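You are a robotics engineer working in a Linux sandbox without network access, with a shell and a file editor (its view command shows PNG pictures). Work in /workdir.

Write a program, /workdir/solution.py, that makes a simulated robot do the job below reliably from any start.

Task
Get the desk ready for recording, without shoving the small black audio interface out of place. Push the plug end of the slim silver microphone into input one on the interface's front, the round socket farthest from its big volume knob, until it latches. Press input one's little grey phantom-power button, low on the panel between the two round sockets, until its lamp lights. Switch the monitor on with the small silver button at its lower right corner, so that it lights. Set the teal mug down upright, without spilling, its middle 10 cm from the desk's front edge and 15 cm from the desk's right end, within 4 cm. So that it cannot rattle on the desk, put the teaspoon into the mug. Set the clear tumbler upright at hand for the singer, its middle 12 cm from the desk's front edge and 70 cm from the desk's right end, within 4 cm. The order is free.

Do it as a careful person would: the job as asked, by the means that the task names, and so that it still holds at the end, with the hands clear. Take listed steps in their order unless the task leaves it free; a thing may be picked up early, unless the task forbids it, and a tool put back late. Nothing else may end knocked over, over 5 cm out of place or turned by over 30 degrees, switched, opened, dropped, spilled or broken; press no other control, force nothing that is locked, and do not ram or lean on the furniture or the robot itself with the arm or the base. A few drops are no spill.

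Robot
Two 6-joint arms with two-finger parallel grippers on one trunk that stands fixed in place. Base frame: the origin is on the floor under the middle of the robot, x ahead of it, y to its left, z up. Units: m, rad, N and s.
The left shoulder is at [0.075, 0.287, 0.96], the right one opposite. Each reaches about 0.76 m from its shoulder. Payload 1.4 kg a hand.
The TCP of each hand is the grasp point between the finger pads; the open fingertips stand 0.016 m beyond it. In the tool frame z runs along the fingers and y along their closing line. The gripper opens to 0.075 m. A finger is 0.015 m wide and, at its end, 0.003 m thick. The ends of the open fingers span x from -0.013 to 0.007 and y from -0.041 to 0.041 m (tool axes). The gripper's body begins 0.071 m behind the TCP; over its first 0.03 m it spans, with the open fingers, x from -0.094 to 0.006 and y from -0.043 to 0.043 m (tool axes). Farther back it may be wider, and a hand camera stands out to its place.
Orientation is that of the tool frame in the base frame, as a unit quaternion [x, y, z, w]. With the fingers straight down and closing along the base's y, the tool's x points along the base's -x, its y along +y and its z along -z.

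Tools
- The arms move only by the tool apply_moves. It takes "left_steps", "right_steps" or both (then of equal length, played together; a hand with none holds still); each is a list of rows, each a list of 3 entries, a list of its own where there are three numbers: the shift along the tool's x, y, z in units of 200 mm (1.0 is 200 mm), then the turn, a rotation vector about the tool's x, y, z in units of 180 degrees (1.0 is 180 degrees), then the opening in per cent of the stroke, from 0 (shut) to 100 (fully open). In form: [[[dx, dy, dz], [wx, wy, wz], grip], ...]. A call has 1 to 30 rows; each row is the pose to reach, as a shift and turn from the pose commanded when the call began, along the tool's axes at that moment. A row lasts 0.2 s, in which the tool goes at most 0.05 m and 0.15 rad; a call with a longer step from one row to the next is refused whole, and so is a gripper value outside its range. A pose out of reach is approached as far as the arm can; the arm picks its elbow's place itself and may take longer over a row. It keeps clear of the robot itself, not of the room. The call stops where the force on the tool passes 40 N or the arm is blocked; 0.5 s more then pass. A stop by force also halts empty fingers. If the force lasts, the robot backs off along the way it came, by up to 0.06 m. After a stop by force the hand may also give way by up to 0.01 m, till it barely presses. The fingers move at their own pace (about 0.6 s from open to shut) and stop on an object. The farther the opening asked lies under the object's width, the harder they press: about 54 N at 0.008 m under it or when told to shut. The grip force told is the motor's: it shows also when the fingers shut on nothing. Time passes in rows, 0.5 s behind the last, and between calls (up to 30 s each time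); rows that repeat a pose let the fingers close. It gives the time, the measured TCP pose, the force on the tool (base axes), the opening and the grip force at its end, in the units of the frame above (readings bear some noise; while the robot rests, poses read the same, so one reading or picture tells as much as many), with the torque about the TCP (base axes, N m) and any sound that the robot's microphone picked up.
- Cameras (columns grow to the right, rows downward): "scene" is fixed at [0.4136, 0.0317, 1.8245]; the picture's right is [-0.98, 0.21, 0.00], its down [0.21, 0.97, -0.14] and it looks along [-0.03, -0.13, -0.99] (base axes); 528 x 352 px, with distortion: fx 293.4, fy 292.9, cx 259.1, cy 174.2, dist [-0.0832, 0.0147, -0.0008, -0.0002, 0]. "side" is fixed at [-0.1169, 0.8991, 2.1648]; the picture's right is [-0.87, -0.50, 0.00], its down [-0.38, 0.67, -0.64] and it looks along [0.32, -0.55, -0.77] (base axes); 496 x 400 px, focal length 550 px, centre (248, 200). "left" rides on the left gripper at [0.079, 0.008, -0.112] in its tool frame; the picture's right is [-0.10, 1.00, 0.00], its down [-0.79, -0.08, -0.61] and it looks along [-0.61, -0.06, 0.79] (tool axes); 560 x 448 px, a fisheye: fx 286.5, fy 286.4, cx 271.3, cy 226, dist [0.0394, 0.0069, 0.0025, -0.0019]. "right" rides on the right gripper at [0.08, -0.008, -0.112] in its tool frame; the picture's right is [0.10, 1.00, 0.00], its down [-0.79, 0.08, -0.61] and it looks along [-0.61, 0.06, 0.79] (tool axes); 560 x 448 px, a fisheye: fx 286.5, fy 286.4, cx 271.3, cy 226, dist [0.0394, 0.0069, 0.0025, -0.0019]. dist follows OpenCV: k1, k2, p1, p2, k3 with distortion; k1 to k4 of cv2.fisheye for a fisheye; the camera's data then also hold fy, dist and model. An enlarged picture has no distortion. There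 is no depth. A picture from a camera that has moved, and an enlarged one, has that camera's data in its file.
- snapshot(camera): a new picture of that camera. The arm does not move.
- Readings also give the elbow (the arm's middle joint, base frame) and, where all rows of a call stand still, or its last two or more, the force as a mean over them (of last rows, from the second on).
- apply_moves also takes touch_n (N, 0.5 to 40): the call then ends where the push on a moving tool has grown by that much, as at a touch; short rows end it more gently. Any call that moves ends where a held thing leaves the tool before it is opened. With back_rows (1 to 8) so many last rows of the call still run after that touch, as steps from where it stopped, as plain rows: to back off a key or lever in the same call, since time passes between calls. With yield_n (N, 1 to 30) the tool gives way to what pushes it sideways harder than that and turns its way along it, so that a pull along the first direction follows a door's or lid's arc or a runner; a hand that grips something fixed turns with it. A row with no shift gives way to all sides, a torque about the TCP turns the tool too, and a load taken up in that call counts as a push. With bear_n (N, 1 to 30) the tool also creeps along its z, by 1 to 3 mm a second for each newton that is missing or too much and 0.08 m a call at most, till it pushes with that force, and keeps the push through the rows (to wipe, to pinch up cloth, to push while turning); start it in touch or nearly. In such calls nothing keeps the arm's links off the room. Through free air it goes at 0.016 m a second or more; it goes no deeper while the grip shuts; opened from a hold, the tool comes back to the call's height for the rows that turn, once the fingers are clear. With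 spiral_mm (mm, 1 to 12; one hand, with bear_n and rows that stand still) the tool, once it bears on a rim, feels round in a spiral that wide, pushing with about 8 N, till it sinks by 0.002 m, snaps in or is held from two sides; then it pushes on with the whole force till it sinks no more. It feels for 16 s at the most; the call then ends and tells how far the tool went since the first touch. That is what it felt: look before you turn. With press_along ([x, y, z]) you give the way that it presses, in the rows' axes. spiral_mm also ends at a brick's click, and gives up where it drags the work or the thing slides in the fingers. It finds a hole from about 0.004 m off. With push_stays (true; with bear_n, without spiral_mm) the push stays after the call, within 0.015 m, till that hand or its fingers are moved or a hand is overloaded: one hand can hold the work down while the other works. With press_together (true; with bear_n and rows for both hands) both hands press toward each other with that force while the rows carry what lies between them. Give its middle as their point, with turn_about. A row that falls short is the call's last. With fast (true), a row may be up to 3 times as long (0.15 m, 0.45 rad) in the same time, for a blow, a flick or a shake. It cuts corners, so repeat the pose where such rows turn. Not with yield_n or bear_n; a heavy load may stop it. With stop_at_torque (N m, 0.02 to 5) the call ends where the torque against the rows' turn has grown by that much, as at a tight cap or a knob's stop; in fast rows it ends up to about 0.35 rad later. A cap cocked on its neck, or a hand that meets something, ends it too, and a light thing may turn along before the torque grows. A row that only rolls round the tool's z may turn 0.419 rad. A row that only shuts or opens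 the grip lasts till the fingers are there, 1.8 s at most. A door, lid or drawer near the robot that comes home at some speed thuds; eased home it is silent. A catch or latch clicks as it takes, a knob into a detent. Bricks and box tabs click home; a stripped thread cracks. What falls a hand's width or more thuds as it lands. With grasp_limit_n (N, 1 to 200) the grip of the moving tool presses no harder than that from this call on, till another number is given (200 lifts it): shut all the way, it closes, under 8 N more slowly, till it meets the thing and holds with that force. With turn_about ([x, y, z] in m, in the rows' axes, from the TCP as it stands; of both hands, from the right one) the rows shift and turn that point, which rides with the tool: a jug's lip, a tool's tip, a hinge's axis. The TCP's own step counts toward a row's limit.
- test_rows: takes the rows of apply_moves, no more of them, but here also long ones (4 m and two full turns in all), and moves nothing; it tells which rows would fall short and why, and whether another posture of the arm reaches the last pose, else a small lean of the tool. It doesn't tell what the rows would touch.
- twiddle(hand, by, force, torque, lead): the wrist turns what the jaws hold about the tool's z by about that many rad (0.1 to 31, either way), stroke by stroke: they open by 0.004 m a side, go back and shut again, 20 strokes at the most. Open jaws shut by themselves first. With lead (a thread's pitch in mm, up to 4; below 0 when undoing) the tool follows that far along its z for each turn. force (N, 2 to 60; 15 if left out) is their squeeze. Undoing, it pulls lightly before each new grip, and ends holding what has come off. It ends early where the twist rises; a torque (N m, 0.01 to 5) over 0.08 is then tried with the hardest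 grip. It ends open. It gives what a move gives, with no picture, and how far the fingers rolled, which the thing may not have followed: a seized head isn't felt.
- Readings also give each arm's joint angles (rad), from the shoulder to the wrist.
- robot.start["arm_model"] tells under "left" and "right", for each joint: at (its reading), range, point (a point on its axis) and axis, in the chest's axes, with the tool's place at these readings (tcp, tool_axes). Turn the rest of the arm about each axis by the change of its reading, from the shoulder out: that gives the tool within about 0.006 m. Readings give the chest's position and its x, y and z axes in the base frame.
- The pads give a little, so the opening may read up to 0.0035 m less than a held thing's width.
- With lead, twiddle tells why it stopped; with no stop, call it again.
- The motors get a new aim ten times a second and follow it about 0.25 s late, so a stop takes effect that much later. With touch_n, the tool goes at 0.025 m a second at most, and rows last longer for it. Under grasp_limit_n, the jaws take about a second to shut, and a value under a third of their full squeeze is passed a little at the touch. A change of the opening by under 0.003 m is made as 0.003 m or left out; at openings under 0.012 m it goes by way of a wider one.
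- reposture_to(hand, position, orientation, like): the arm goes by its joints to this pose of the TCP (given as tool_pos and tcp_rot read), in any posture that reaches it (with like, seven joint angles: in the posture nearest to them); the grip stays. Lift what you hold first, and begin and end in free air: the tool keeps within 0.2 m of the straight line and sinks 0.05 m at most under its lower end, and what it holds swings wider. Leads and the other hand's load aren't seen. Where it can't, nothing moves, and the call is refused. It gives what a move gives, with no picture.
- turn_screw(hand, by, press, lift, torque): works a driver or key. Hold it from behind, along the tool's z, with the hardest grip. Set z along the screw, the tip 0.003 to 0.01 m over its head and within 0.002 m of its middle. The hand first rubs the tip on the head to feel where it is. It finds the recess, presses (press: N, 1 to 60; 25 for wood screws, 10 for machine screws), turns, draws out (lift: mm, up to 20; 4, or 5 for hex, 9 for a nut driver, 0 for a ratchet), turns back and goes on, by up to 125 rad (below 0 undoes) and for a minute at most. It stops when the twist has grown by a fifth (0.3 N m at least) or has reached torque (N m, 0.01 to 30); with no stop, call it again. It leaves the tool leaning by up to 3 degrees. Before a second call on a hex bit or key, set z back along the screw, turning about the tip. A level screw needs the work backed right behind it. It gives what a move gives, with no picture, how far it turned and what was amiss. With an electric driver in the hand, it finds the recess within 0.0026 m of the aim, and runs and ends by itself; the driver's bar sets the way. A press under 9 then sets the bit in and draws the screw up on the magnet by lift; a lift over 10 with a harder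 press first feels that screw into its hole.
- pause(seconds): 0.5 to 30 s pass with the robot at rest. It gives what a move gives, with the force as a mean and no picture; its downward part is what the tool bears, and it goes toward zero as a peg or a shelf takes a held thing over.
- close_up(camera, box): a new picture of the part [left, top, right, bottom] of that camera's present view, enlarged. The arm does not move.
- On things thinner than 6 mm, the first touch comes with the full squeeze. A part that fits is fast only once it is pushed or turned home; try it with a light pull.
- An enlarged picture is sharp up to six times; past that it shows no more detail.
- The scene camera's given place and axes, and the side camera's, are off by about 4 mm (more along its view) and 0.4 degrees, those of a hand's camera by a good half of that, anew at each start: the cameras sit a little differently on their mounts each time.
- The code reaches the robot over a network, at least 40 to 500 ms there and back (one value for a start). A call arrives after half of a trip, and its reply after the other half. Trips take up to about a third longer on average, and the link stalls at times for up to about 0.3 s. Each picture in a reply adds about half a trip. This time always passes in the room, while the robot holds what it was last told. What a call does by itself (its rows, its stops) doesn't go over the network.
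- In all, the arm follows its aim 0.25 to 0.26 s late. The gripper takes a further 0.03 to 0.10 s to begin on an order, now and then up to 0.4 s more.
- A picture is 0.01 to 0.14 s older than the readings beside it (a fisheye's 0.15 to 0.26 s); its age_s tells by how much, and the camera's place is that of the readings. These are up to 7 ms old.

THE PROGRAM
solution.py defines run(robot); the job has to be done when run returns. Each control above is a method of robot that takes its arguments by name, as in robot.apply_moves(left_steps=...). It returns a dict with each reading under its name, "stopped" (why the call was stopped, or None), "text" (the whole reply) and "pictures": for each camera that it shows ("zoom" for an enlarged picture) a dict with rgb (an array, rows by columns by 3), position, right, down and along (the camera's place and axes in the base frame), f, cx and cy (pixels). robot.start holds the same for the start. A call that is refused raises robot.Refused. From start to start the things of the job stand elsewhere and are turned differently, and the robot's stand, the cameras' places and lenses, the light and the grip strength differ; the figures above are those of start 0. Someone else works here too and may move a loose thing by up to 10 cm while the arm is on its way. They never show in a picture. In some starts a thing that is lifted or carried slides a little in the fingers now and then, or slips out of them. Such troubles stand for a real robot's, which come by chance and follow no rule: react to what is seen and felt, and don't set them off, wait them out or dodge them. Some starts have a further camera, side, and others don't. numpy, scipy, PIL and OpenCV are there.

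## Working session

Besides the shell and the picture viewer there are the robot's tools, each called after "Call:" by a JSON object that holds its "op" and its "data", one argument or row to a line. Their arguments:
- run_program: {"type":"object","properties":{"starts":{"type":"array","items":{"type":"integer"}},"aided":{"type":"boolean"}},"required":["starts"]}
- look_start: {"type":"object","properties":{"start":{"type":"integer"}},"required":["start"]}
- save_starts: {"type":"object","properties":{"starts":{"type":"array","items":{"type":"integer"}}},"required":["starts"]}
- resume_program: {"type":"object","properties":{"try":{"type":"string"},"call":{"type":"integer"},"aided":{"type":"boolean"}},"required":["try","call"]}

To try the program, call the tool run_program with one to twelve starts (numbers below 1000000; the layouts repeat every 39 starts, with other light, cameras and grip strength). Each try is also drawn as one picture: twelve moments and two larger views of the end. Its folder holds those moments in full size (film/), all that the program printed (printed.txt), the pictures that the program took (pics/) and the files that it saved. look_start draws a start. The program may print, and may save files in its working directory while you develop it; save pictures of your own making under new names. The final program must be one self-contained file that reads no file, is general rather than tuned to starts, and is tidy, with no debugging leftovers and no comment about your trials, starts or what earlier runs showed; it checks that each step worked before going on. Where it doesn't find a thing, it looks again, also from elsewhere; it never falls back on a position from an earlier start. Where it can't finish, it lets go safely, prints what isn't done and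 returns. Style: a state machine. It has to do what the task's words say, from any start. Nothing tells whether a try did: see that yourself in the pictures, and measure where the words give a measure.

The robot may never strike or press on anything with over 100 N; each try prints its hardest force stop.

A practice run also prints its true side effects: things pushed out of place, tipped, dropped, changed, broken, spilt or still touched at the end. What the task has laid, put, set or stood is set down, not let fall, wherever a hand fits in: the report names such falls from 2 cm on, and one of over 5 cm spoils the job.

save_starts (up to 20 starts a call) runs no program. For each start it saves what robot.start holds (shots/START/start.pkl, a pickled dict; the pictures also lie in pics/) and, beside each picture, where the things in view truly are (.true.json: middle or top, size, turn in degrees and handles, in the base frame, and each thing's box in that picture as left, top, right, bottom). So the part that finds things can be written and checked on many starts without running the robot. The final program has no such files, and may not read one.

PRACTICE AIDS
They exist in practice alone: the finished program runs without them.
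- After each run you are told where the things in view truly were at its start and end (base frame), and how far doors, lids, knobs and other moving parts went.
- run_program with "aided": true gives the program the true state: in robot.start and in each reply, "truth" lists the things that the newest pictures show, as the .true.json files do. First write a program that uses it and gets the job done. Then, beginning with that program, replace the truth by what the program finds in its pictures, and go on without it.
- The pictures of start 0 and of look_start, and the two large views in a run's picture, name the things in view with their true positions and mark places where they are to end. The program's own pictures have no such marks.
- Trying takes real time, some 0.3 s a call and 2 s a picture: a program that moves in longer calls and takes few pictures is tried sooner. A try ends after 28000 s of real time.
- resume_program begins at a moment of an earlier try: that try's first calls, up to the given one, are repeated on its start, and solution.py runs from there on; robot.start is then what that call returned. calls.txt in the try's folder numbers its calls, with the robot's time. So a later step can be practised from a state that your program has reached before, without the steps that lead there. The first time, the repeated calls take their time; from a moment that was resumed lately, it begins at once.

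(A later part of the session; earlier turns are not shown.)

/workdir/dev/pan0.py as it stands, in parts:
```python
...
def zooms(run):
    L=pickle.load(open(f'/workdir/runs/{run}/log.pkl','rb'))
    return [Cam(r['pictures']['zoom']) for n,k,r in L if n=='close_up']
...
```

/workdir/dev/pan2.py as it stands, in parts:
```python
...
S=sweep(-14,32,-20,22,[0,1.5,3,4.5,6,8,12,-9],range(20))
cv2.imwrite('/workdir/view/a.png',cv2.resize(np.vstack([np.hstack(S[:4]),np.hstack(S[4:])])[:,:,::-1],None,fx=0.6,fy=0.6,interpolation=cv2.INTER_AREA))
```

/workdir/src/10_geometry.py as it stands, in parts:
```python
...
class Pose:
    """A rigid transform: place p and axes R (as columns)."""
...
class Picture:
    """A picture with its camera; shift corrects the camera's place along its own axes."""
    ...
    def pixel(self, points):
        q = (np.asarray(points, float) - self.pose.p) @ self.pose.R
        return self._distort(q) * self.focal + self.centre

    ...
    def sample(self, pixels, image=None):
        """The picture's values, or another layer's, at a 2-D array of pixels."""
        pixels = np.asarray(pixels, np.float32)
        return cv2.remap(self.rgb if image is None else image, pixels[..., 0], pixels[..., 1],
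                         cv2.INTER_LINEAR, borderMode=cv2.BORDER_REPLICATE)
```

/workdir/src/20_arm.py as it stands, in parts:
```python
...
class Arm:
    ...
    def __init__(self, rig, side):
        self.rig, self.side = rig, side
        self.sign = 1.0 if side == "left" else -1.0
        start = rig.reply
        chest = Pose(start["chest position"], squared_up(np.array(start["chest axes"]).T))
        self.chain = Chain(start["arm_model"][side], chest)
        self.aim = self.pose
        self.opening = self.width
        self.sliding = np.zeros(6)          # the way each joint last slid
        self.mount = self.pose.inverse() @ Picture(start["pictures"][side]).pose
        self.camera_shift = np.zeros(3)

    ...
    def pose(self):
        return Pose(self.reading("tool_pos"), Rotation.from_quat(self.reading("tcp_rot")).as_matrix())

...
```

```bash
cd /workdir; cat > tools/tags.py <<'E'
import sys,pickle,cv2,numpy as np
# tags.py cols size runs(comma) tags...
cols,size=int(sys.argv[1]),int(sys.argv[2]); ims=[]
for run in sys.argv[3].split(','):
    for i,(n,k,r) in enumerate(pickle.load(open(f'/workdir/runs/{run}/log.pkl','rb'))):
        if r.get('tag') in sys.argv[4:] or str(i) in sys.argv[4:] or (sys.argv[4]=='all' and i and r.get('pictures')):
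            im=list(r['pictures'].values())[0]['rgb'][:,:,::-1]; s=size/max(im.shape[:2]); im=cv2.resize(im,None,fx=s,fy=s,interpolation=cv2.INTER_AREA if s<1 else cv2.INTER_CUBIC)
            cv2.putText(im,f"{run} #{i} {r.get('tag','')}",(3,12),0,0.4,(0,255,255),1); ims.append(im)
H=max(i.shape[0] for i in ims);W=max(i.shape[1] for i in ims)
while len(ims)%cols: ims.append(np.zeros((H,W,3),np.uint8))
ims=[cv2.copyMakeBorder(i,0,H-i.shape[0],0,W-i.shape[1],0) for i in ims]
cv2.imwrite('/workdir/view/a.png',np.vstack([np.hstack(ims[i:i+cols]) for i in range(0,len(ims),cols)]))
E
ls runs; python3 tools/tags.py 4 380 007_start11 spoon mug mug_wide tum tum_wide mic_top mon mon_wide 48 48_wide
```

```text
003_start5
004_start0
005_start0
005_start3
006_start0
007_start0
007_start11
```

View /workdir/view/a.png

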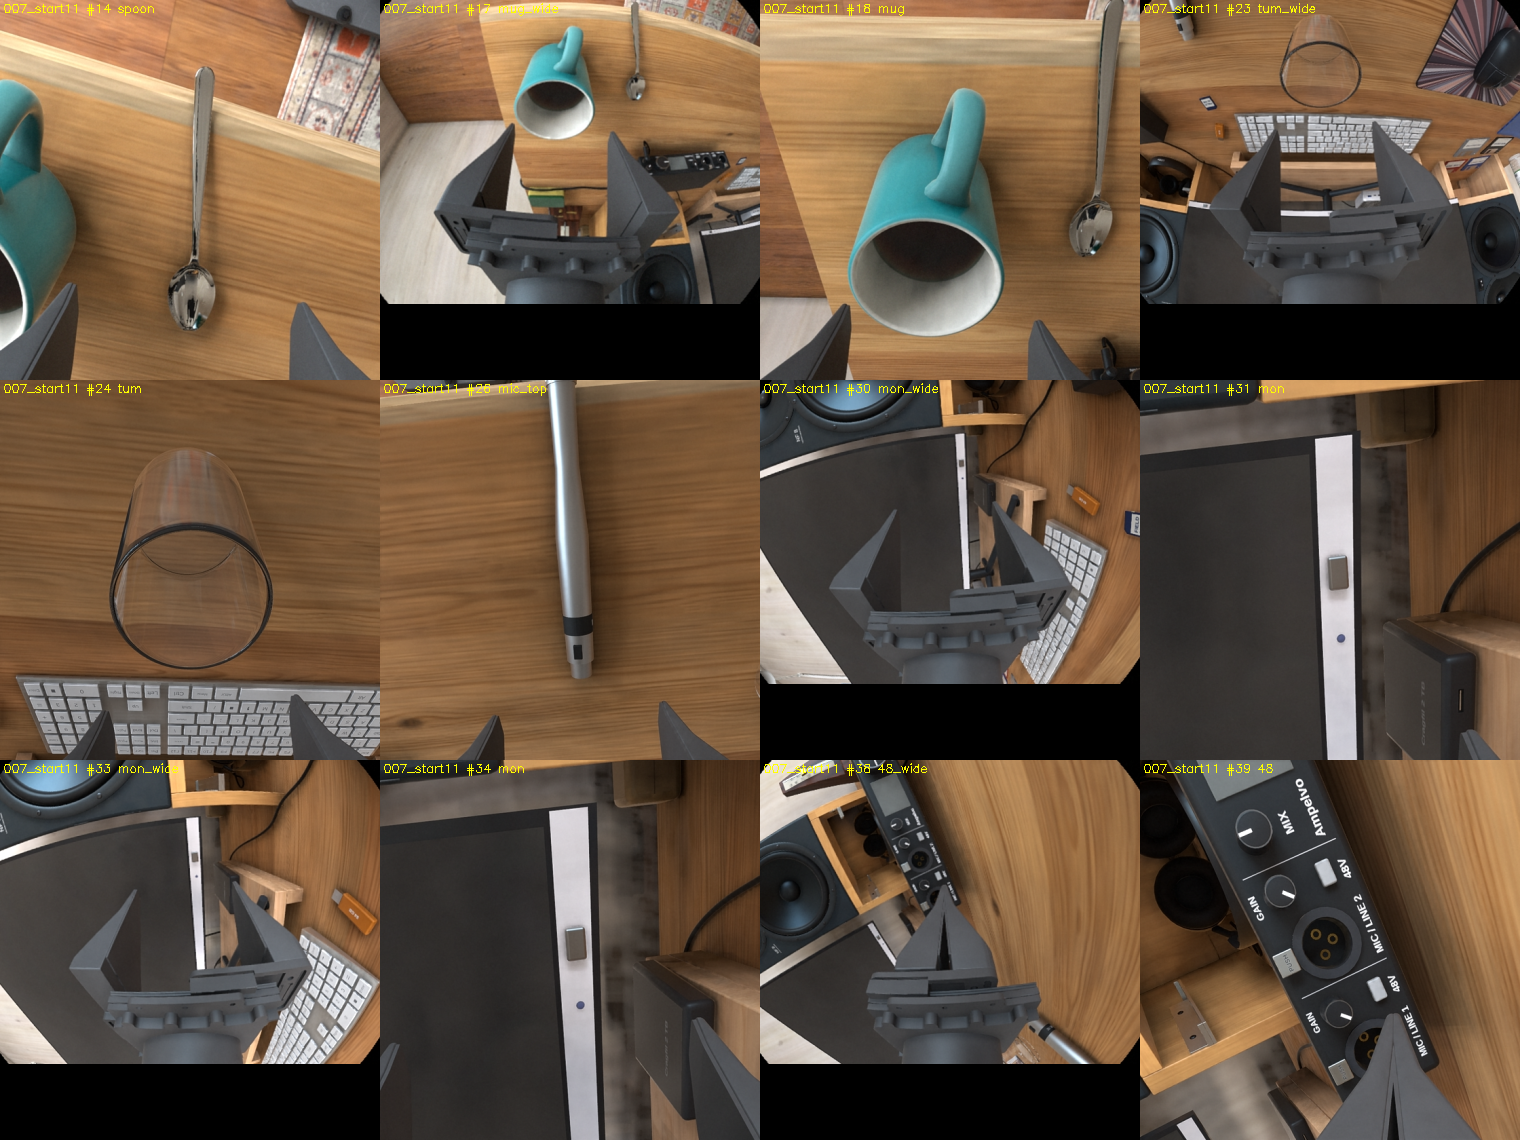

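```bash
cd /workdir; python3 tools/tags.py 4 380 007_start0,007_start11 scene scene_mug scene_spoon scene_tum scene_mic scene_box
```

```text
(no output)
```

View /workdir/view/a.png

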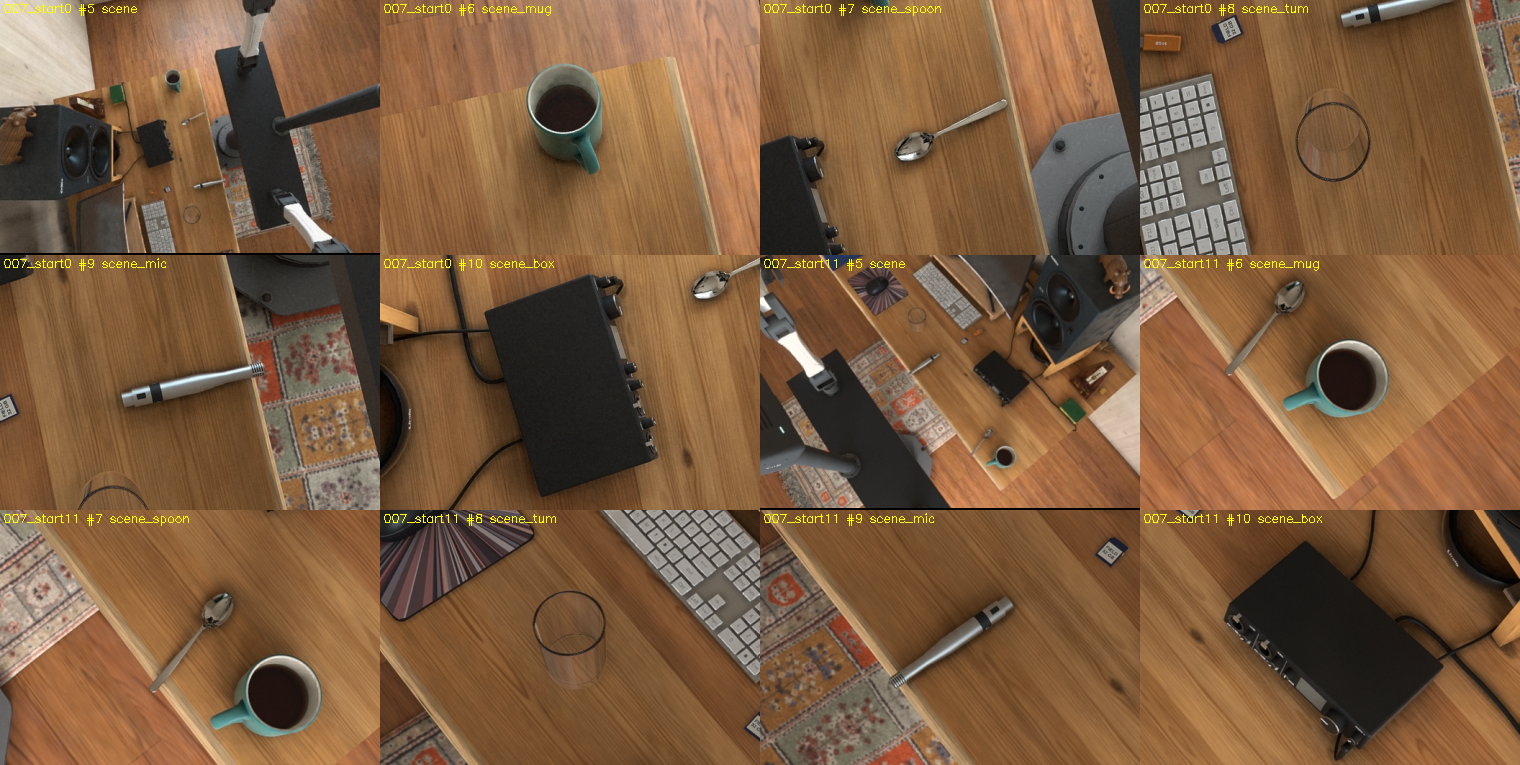

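```bash
cd /workdir; cat > dev/env.py <<'E'
import pickle,glob,json,sys,time
for _f in sorted(glob.glob('/workdir/src/*.py')): exec(compile(open(_f).read(),_f,'exec'))
np.set_printoptions(precision=4, suppress=True, linewidth=200); D=np.radians
def log(run): return pickle.load(open(f'/workdir/runs/{run}/log.pkl','rb'))
def pic(r): return Picture(list(r['pictures'].values())[0])
def tagged(run,tag): return [pic(r) for n,k,r in log(run) if r.get('tag')==tag]
def truth(r): return {t['name']:t for t in r.get('truth',[])}
def flat(p,pose,a0,a1,b0,b1,s):
    A,B=np.meshgrid(np.arange(a0,a1,1/s),np.arange(b1,b0,-1/s))
    im=p.sample(p.pixel(pose(np.stack([A,B,0*A],-1)/1e3))).copy()
    return im
def ticks(im,a0,a1,b0,b1,s,step=10):
    im=im.copy()
    for A in range(int(np.ceil(a0/step)*step),int(a1),step): x=int((A-a0)*s); cv2.putText(im,str(A),(x+1,10),0,0.35,(255,255,0)); cv2.line(im,(x,0),(x,14),(255,255,0))
    for B in range(int(np.ceil(b0/step)*step),int(b1),step): y=int((b1-B)*s); cv2.putText(im,str(B),(0,y),0,0.35,(255,255,0)); cv2.line(im,(0,y),(14,y),(255,255,0))
    return im
def show(rows,name='a'):
    rows=[np.hstack([cv2.copyMakeBorder(i,0,max(j.shape[0] for j in r)-i.shape[0],0,0,0) for i in r]) if isinstance(r,list) else r for r in rows]
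    W=max(r.shape[1] for r in rows); cv2.imwrite(f'/workdir/view/{name}.png',np.vstack([cv2.copyMakeBorder(r,0,0,0,W-r.shape[1],0) for r in rows])[:,:,::-1])
def grid(ims,cols,name='a'): show([ims[i:i+cols] for i in range(0,len(ims),cols)],name)
E
cat > dev/m1.py <<'E'
exec(open('/workdir/dev/env.py').read())
rows=[]
F=np.array([[-1,0,0],[0,-1,0],[0,0,1.]])
for run,x in (('007_start0',0.412),('007_start11',0.512)):
    for tag in ('scene_mic','mic_top'):
        b=(-15,175,-20,20,7); rows.append(ticks(flat(tagged(run,tag)[0],Pose([x,0.2,0.738],F),*b),*b))
show(rows[:2]+rows[3:])
E
python3 dev/m1.py
```

```text
(no output)
```

View /workdir/view/a.png

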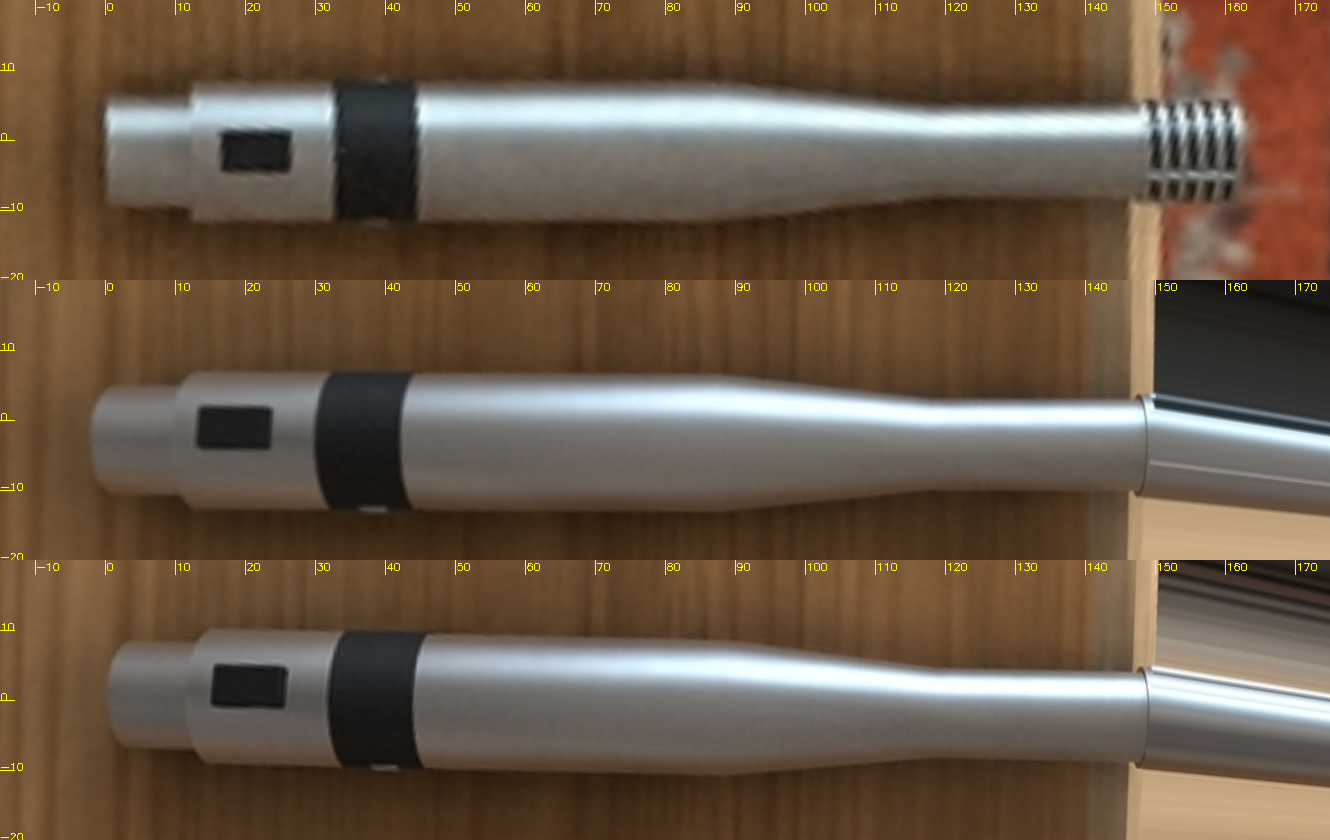

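```bash
cd /workdir && ls && cat src/10_geometry.py && cat src/20_arm.py
```

```text
dev
pics
runs
shots
solution.py
src
start0
tools
view
import cv2
import numpy as np
from scipy.optimize import least_squares
from scipy.spatial.transform import Rotation

# ---------------------------------------------------------------- geometry

EX, EY, EZ = np.eye(3)


def unit(v):
    v = np.asarray(v, float)
    return v / np.maximum(np.linalg.norm(v, axis=-1, keepdims=True), 1e-12)


def turn(vector):
    """Rotation matrix of a rotation vector."""
    return cv2.Rodrigues(np.asarray(vector, float))[0]


def turn_of(matrix):
    """Rotation vector of a rotation matrix."""
    return Rotation.from_matrix(matrix).as_rotvec()


def squared_up(matrix):
    u, _, vt = np.linalg.svd(matrix)
    return u @ vt


def heading(angle):
    return np.array([np.cos(angle), np.sin(angle), 0.0])


def bearing(v):
    return float(np.arctan2(v[1], v[0]))


def wrap(angle):
    return (angle + np.pi) % (2 * np.pi) - np.pi


def flat_distance(a, b):
    return float(np.hypot(a[0] - b[0], a[1] - b[1]))


def tool_turn(yaw, pitch, roll=0.0):
    """Fingers down, leant forward by pitch, swung by yaw and rolled about their length."""
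    return turn(EZ * yaw) @ turn(-EY * pitch) @ np.diag([-1.0, 1.0, -1.0]) @ turn(EZ * roll)


class Pose:
    """A rigid transform: place p and axes R (as columns)."""

    def __init__(self, p, R):
        self.p, self.R = np.array(p, float), np.array(R, float)

    def __call__(self, points):
        return np.asarray(points, float) @ self.R.T + self.p

    def __matmul__(self, other):
        return Pose(self(other.p), self.R @ other.R)

    def inverse(self):
        return Pose(-self.p @ self.R, self.R.T)

    def shifted(self, shift):
        return Pose(self.p + shift, self.R)

    def nudged(self, change):
        """Shifted by change[:3] and turned about its own origin by change[3:], in outer axes."""
        return Pose(self.p + change[:3], turn(change[3:]) @ self.R)

    def toward(self, other, share):
        swing = turn_of(other.R @ self.R.T)
        return self.nudged(np.r_[other.p - self.p, swing] * share)

    def gap(self, other):
        """Distance and angle to another pose."""
        return np.linalg.norm(other.p - self.p), np.linalg.norm(turn_of(other.R @ self.R.T))


class Picture:
    """A picture with its camera; shift corrects the camera's place along its own axes."""

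    def __init__(self, data, shift=(0.0, 0.0, 0.0)):
        axes = squared_up(np.array([data["right"], data["down"], data["along"]], float).T)
        self.pose = Pose(np.asarray(data["position"]) + axes @ shift, axes)
        self.rgb = np.ascontiguousarray(data["rgb"])
        self.size = np.array(self.rgb.shape[1::-1])
        self.focal = np.array([data["f"], data.get("fy", data["f"])], float)
        self.centre = np.array([data["cx"], data["cy"]], float) - 0.5
        self.model, self.dist = data.get("model"), data.get("dist")

    def _distort(self, q):
        if self.model == "fisheye":
            r = np.hypot(q[..., 0], q[..., 1]) + 1e-12
            t = np.arctan2(r, q[..., 2])
            bend = np.polyval(np.r_[self.dist[::-1], 1.0], np.minimum(t * t, 2.0))
            return q[..., :2] * (t * bend / r)[..., None]
        xy = q[..., :2] / np.maximum(q[..., 2:], 1e-3)
        if self.model is None:
            return xy
        k1, k2, p1, p2, k3 = self.dist
        x, y = xy[..., 0], xy[..., 1]
        r2 = np.minimum(x * x + y * y, 2.0)
        gain = 1 + r2 * (k1 + r2 * (k2 + r2 * k3))
        return np.stack([x * gain + 2 * p1 * x * y + p2 * (r2 + 2 * x * x),
                         y * gain + 2 * p2 * x * y + p1 * (r2 + 2 * y * y)], -1)

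    def pixel(self, points):
        q = (np.asarray(points, float) - self.pose.p) @ self.pose.R
        return self._distort(q) * self.focal + self.centre

    def ray(self, pixels):
        want = (np.asarray(pixels, float) - self.centre) / self.focal
        guess = want.copy()
        for _ in range(12):
            r = np.linalg.norm(guess, axis=-1, keepdims=True)
            if self.model == "fisheye":
                q = np.concatenate([guess * np.sinc(r / np.pi), np.cos(r)], -1)
            else:
                q = np.concatenate([guess, np.ones_like(r)], -1)
            guess = guess + want - self._distort(q)
        return unit(q) @ self.pose.R.T

    def on_plane(self, pixels, point, normal=EZ):
        rays = self.ray(pixels)
        return self.pose.p + rays * (np.dot(point - self.pose.p, normal) / (rays @ normal))[..., None]

    def holds(self, pixels, margin=1.0):
        return np.all((pixels >= margin) & (pixels <= self.size - 1 - margin), axis=-1)

    def sample(self, pixels, image=None):
        """The picture's values, or another layer's, at a 2-D array of pixels."""
        pixels = np.asarray(pixels, np.float32)
        return cv2.remap(self.rgb if image is None else image, pixels[..., 0], pixels[..., 1],
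                         cv2.INTER_LINEAR, borderMode=cv2.BORDER_REPLICATE)


# ---------------------------------------------------------------- arms

JOINTS = [0, 1, 3, 4, 5, 6]
STIFFNESS = np.array([80.0, 80.0, 80.0, 10.0, 10.0, 10.0])       # N m / rad
FRICTION_LAG = np.array([3.0, 13.0, 8.0, 6.0, 6.0, 4.0]) * 1e-3  # rad a sliding joint trails by
STROKE = 0.075
ROW_TIME = 0.2


class Setback(Exception):
    """A step did not work out; the state machine decides what comes next."""


class Chain:
    """Forward and inverse kinematics of one arm."""

    def __init__(self, model, chest):
        self.rest = np.array(model["at"])[JOINTS]
        self.low, self.high = np.array(model["range"])[JOINTS].T
        self.points = chest(np.array(model["point"])[JOINTS])
        self.axes = unit(np.array(model["axis"])[JOINTS]) @ chest.R.T
        self.tool = chest @ Pose(model["tcp"], squared_up(np.array(model["tool_axes"]).T))
        self.base = self.points[0]

    def links(self, q):
        """The tool's pose, and a point on and the direction of each joint's axis."""
        R, t, points, axes = np.eye(3), np.zeros(3), [], []
        for point, axis, angle in zip(self.points, self.axes, q - self.rest):
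            points.append(R @ point + t)
            axes.append(R @ axis)
            R = R @ turn(axis * angle)
            t = points[-1] - R @ point
        return Pose(t, R) @ self.tool, np.array(points), np.array(axes)

    def forward(self, q):
        return self.links(q)[0]

    def give(self, q, force, at):
        """How far the joints' aims must lead for the tool to push with force at a point."""
        _, points, axes = self.links(q)
        return np.cross(axes, at - points) @ force / STIFFNESS

    def solve(self, pose, seed=None, margin=0.0):
        """Joint angles for a pose, or None where the arm cannot take it."""
        if seed is None:
            swing = (bearing(pose.p - self.base) - bearing(self.tool.p - self.base)) * self.axes[0, 2]
            seed = np.array([self.rest[0] + swing, 0.6, 1.5, 0.5, 1.57, 0.0])
        q = np.array(seed, float)
        for _ in range(40):
            tool, points, axes = self.links(q)
            miss = np.r_[pose.p - tool.p, 0.2 * turn_of(pose.R @ tool.R.T)]
            if miss @ miss < 1e-10:
                return q
            jac = np.vstack([np.cross(axes, tool.p - points).T, 0.2 * axes.T])
            step = jac.T @ np.linalg.solve(jac @ jac.T + 1e-5 * np.eye(6), miss)
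            q = np.clip(q + step * min(1.0, 0.4 / np.abs(step).max()), self.low + margin, self.high - margin)
        return q if miss @ miss < 1e-6 else None


class Arm:
    """One arm. It keeps track of the commanded pose, which the soft joints trail."""

    def __init__(self, rig, side):
        self.rig, self.side = rig, side
        self.sign = 1.0 if side == "left" else -1.0
        start = rig.reply
        chest = Pose(start["chest position"], squared_up(np.array(start["chest axes"]).T))
        self.chain = Chain(start["arm_model"][side], chest)
        self.aim = self.pose
        self.opening = self.width
        self.sliding = np.zeros(6)          # the way each joint last slid
        self.mount = self.pose.inverse() @ Picture(start["pictures"][side]).pose
        self.camera_shift = np.zeros(3)

    def reading(self, name):
        return self.rig.reply[f"{self.side}_{name}"]

    @property
    def pose(self):
        return Pose(self.reading("tool_pos"), Rotation.from_quat(self.reading("tcp_rot")).as_matrix())

    @property
    def width(self):
        return float(self.reading("gripper_width"))

    @property
    def force(self):
        return np.array(self.rig.reply.get(f"{self.side}_mean force", self.reading("wrist_force")), float)

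    @property
    def joints(self):
        read = np.array(self.reading("joint angles"))[JOINTS]
        solved = self.chain.solve(self.pose, read)
        return read if solved is None or np.abs(solved - read).max() > 0.02 else solved

    def solve(self, pose, seed=None):
        q = self.chain.solve(pose, self.joints if seed is None else seed)
        if q is None:
            q = self.chain.solve(pose)
        if q is None:
            raise Setback(f"the {self.side} arm cannot reach {np.round(pose.p, 2)}")
        return q

    def play(self, poses, **options):
        """Command one pose a row. Tells why the arm stopped early, or None."""
        before = self.joints
        stopped = None
        for first in range(0, len(poses), 30):
            chunk = poses[first:first + 30]
            back = self.aim.inverse()
            grip = float(np.clip(100 * self.opening / STROKE, 0, 100))
            rows = [[(step.p / 0.2).tolist(), (turn_of(step.R) / np.pi).tolist(), grip]
                    for step in (back @ pose for pose in chunk)]
            stopped = self.rig.call("apply_moves", **{f"{self.side}_steps": rows}, **options)["stopped"]
            self.aim = self.pose if stopped else chunk[-1]
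            if stopped:
                break
        moved = self.joints - before
        self.sliding = np.where(np.abs(moved) > 0.003, np.sign(moved), self.sliding) * (not stopped)
        return stopped

    def run(self, path, speed, spin=0.55, rest=0, **options):
        """Follow a dense list of poses from the commanded one on, easing in and out."""
        path = [self.aim] + list(path)
        times = [max(d / speed, a / spin) for d, a in (u.gap(v) for u, v in zip(path, path[1:]))]
        clock = np.r_[0.0, np.cumsum(np.maximum(times, 1e-6))]
        ramp = 2 if clock[-1] > 3 * ROW_TIME else 0
        pace = np.convolve(np.ones(int(np.ceil(clock[-1] / ROW_TIME))), np.ones(ramp + 1))
        poses = []
        for place in np.interp(np.cumsum(pace) / pace.sum() * clock[-1], clock, np.arange(len(path))):
            i = min(int(place), len(path) - 2)
            poses.append(path[i].toward(path[i + 1], place - i))
        return self.play(poses + poses[-1:] * rest, **options)

    def glide(self, *poses, speed=0.15, **options):
        """Straight lines through free air."""
        stopped = self.run(poses, speed, **options)
        if stopped:
            raise Setback(f"the {self.side} arm was stopped on its way")

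    def joint_path(self, start, end):
        count = int(np.abs(end - start).max() / 0.08) + 1
        return [self.chain.forward(start + (end - start) * (i + 1) / count) for i in range(count)]

    def lead(self):
        """How far the joints' aims lie ahead of the joints."""
        q = self.joints
        aim = self.chain.solve(self.aim, q)
        return np.zeros(6) if aim is None else aim - q

    def step_to(self, pose, speed=0.05, **options):
        """A short, exact move: the present lead is kept, and friction is allowed for."""
        q = self.joints
        target = self.solve(pose, q)
        way = np.where(np.abs(target - q) > 0.002, np.sign(target - q), self.sliding)
        aim = target + self.lead() + (way - self.sliding) * FRICTION_LAG
        self.glide(self.chain.forward(np.clip(aim, self.chain.low, self.chain.high)), speed=speed, **options)
        self.sliding = way

    def grip(self, opening, **options):
        self.opening = opening
        self.play([self.aim] * 2, **options)


class Rig:
    """The robot: its last readings, both arms and the cameras."""

    def __init__(self, robot):
        self.robot, self.reply = robot, robot.start
        self.left, self.right = Arm(self, "left"), Arm(self, "right")
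        self.arms = {"left": self.left, "right": self.right}

    def call(self, name, **arguments):
        reply = getattr(self.robot, name)(**arguments)
        if "left_tool_pos" in reply:
            self.reply = reply
        return reply

    def lens(self, camera):
        """A camera as it stands now, for working out where things will show."""
        lens = Picture(self.robot.start["pictures"][camera])
        if camera in self.arms:
            lens.pose = self.arms[camera].pose @ self.arms[camera].mount
        return lens

    def _picture(self, camera, data):
        return Picture(data, self.arms[camera].camera_shift if camera in self.arms else np.zeros(3))

    def snapshot(self, camera):
        return self._picture(camera, self.call("snapshot", camera=camera)["pictures"][camera])

    def close_up(self, camera, points, radius=0.0):
        """An enlarged picture that takes in these points and so much room around them."""
        lens = self.lens(camera)
        around = np.vstack([lens.pose.R.T[:2], -lens.pose.R.T[:2]]) * radius
        pixels = lens.pixel(np.reshape(points, (-1, 1, 3)) + around).reshape(-1, 2)
        low, high = np.maximum(pixels.min(0), 0), np.minimum(pixels.max(0), lens.size)
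        if np.any(high - low < 8):
            raise Setback(f"the {camera} camera does not cover {np.round(np.mean(np.atleast_2d(points), 0), 2)}")
        box = [int(v) for v in np.r_[np.floor(low), np.ceil(high)]]
        return self._picture(camera, self.call("close_up", camera=camera, box=box)["pictures"]["zoom"])
```

```bash
cd /workdir && cat dev/logger.py dev/e4.py dev/env.py tools/tags.py tools/mont.py; ls runs dev tools
```

```text
import pickle
class _Logged:
    def __init__(s,robot): s._r=robot; s.start=robot.start; s.Refused=robot.Refused; s.log=[('start',{},robot.start)]; s.n=0
    def __getattr__(s,name):
        f=getattr(s._r,name)
        def g(**k):
            r=f(**k); s.n+=1; s.log.append((name,k,r)); return r
        return g
def truth(r): return {t['name']:t for t in r.get('truth',[])}
np.set_printoptions(precision=4, suppress=True, linewidth=200)
D=np.radians
def run(robot):
    lr=_Logged(robot)
    try: main(lr)
    finally: pickle.dump(lr.log,open('log.pkl','wb'))
def swing(arm,pose,**k):
    arm.glide(*arm.joint_path(arm.solve(arm.aim),arm.solve(pose)),speed=0.22,**k)
def main(robot):
    rig=Rig(robot); T=truth(robot.start); L,R=rig.left,rig.right
    def tag(t): robot.log[-1][2]['tag']=t
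    o=np.array(T['desk front']['top'])-[0.385,0.25,0.728]
    for a in (L,R):
        p=Pose([0.10,a.sign*0.72,1.02],tool_turn(a.sign*D(80),D(25)))
        rig.call('reposture_to',hand=a.side,position=a.pose.p.tolist(),orientation=Rotation.from_matrix(a.pose.R).as_quat().tolist()); a.aim=a.pose
        swing(a,p)
    rig.snapshot('scene'); tag('scene')
    T.update(truth(robot.log[-1][2]))
    P={k:np.array(T[n]['centre']) for k,n in dict(mug='mug',spoon='teaspoon',tum='tumbler',mic='condenser microphone',box='audio interface').items()}
    for k,p in P.items(): rig.close_up('scene',p,0.14); tag('scene_'+k)
    s=P['spoon']; yaw=bearing(s-R.chain.base)
    swing(R,Pose(np.r_[s[:2],0.93],tool_turn(yaw,0)))
    R.glide(Pose(np.r_[s[:2],0.85],tool_turn(yaw,0)),rest=1); rig.snapshot('right'); tag('spoon_wide'); rig.close_up('right',s,0.09); tag('spoon')
    R.glide(Pose(np.r_[s[:2],0.93],tool_turn(yaw,0)))
    m=P['mug']; yaw=bearing(m-R.chain.base)
    swing(R,Pose(np.r_[m[:2],0.89],tool_turn(yaw,D(20))),rest=1); rig.snapshot('right'); tag('mug_wide'); rig.close_up('right',m+[0,0,0.02],0.085); tag('mug')
    R.glide(Pose(np.r_[m[:2],0.95],tool_turn(yaw,D(20))))
    swing(R,Pose([0.2,-0.6,1.0],tool_turn(-1,D(20))))
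    m=P['tum']; yaw=bearing(m-L.chain.base)
    swing(L,Pose(np.r_[m[:2],0.95],tool_turn(yaw,D(30))))
    L.glide(Pose(np.r_[m[:2],0.89],tool_turn(yaw,D(20))),rest=1); rig.snapshot('left'); tag('tum_wide'); rig.close_up('left',m+[0,0,0.02],0.085); tag('tum')
    m=P['mic']
    L.glide(Pose(np.r_[m[:2],0.92],tool_turn(0,0)),Pose(m+[0.06,0,0.11],tool_turn(0,D(0))),rest=1); rig.close_up('left',m,0.1); tag('mic_top')
    L.glide(Pose(m+[0.0,0,0.17],tool_turn(0,D(20))))
    b=o+[0.721,0.135,0.868]
    for back in (0.13,0.06):
        Rm=tool_turn(D(-14),D(80),D(-90)); p=Pose(b-Rm@[0,0,0.016+back]+[0,0,0.02*(back>0.1)],Rm)
        if back>0.1: swing(L,p.shifted([-0.02,0,0.04]))
        L.glide(p,rest=1); rig.snapshot('left'); tag('mon_wide'); rig.close_up('left',b,0.06); tag('mon')
    L.glide(p.shifted([-0.1,0,0.06]))
    b=o+[0.482,0.003,0.762]; Rm=tool_turn(D(-12),D(60),D(-80)); p=Pose(b-Rm@[0,0,0.016]+[-0.04,0,0.01],Rm)
    L.opening=0
    swing(L,p.shifted([0,0,0.13])); L.glide(p,rest=1); rig.snapshot('left'); tag('48_wide'); rig.close_up('left',b+[0,-0.02,0.005],0.06); tag('48')
import pickle,glob,json,sys,time
for _f in sorted(glob.glob('/workdir/src/*.py')): exec(compile(open(_f).read(),_f,'exec'))
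np.set_printoptions(precision=4, suppress=True, linewidth=200); D=np.radians
def log(run): return pickle.load(open(f'/workdir/runs/{run}/log.pkl','rb'))
def pic(r): return Picture(list(r['pictures'].values())[0])
def tagged(run,tag): return [pic(r) for n,k,r in log(run) if r.get('tag')==tag]
def truth(r): return {t['name']:t for t in r.get('truth',[])}
def flat(p,pose,a0,a1,b0,b1,s):
    A,B=np.meshgrid(np.arange(a0,a1,1/s),np.arange(b1,b0,-1/s))
    im=p.sample(p.pixel(pose(np.stack([A,B,0*A],-1)/1e3))).copy()
    return im
def ticks(im,a0,a1,b0,b1,s,step=10):
    im=im.copy()
    for A in range(int(np.ceil(a0/step)*step),int(a1),step): x=int((A-a0)*s); cv2.putText(im,str(A),(x+1,10),0,0.35,(255,255,0)); cv2.line(im,(x,0),(x,14),(255,255,0))
    for B in range(int(np.ceil(b0/step)*step),int(b1),step): y=int((b1-B)*s); cv2.putText(im,str(B),(0,y),0,0.35,(255,255,0)); cv2.line(im,(0,y),(14,y),(255,255,0))
    return im
def show(rows,name='a'):
    rows=[np.hstack([cv2.copyMakeBorder(i,0,max(j.shape[0] for j in r)-i.shape[0],0,0,0) for i in r]) if isinstance(r,list) else r for r in rows]
    W=max(r.shape[1] for r in rows); cv2.imwrite(f'/workdir/view/{name}.png',np.vstack([cv2.copyMakeBorder(r,0,0,0,W-r.shape[1],0) for r in rows])[:,:,::-1])
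def grid(ims,cols,name='a'): show([ims[i:i+cols] for i in range(0,len(ims),cols)],name)
import sys,pickle,cv2,numpy as np
# tags.py cols size runs(comma) tags...
cols,size=int(sys.argv[1]),int(sys.argv[2]); ims=[]
for run in sys.argv[3].split(','):
    for i,(n,k,r) in enumerate(pickle.load(open(f'/workdir/runs/{run}/log.pkl','rb'))):
        if r.get('tag') in sys.argv[4:] or str(i) in sys.argv[4:] or (sys.argv[4]=='all' and i and r.get('pictures')):
            im=list(r['pictures'].values())[0]['rgb'][:,:,::-1]; s=size/max(im.shape[:2]); im=cv2.resize(im,None,fx=s,fy=s,interpolation=cv2.INTER_AREA if s<1 else cv2.INTER_CUBIC)
            cv2.putText(im,f"{run} #{i} {r.get('tag','')}",(3,12),0,0.4,(0,255,255),1); ims.append(im)
H=max(i.shape[0] for i in ims);W=max(i.shape[1] for i in ims)
while len(ims)%cols: ims.append(np.zeros((H,W,3),np.uint8))
ims=[cv2.copyMakeBorder(i,0,H-i.shape[0],0,W-i.shape[1],0) for i in ims]
cv2.imwrite('/workdir/view/a.png',np.vstack([np.hstack(ims[i:i+cols]) for i in range(0,len(ims),cols)]))
import sys,cv2,numpy as np,os
# mont.py out cols size files...
out,cols,size=sys.argv[1],int(sys.argv[2]),int(sys.argv[3]); ims=[]
for f in sys.argv[4:]:
    im=cv2.imread(f); s=size/max(im.shape[:2]); im=cv2.resize(im,None,fx=s,fy=s,interpolation=cv2.INTER_AREA if s<1 else cv2.INTER_CUBIC)
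    cv2.putText(im,f.split('/')[1][:14]+' '+os.path.basename(f)[:-4] if f.count('/')>1 else f,(3,12),0,0.4,(0,255,255),1); ims.append(im)
H=max(i.shape[0] for i in ims);W=max(i.shape[1] for i in ims)
while len(ims)%cols: ims.append(np.zeros((H,W,3),np.uint8))
ims=[cv2.copyMakeBorder(i,0,H-i.shape[0],0,W-i.shape[1],0) for i in ims]
cv2.imwrite(out,np.vstack([np.hstack(ims[i:i+cols]) for i in range(0,len(ims),cols)]))
dev:
V.pkl
V2.pkl
a2.py
a3.py
a4.py
core.py
e1.py
e2.py
e3.py
e4.py
env.py
logger.py
m1.py
p0.pkl
pan0.py
pan1.py
pan2.py
reach.py

runs:
003_start5
004_start0
005_start0
005_start3
006_start0
007_start0
007_start11

tools:
camsumm.py
mont.py
summ.py
tags.py
```

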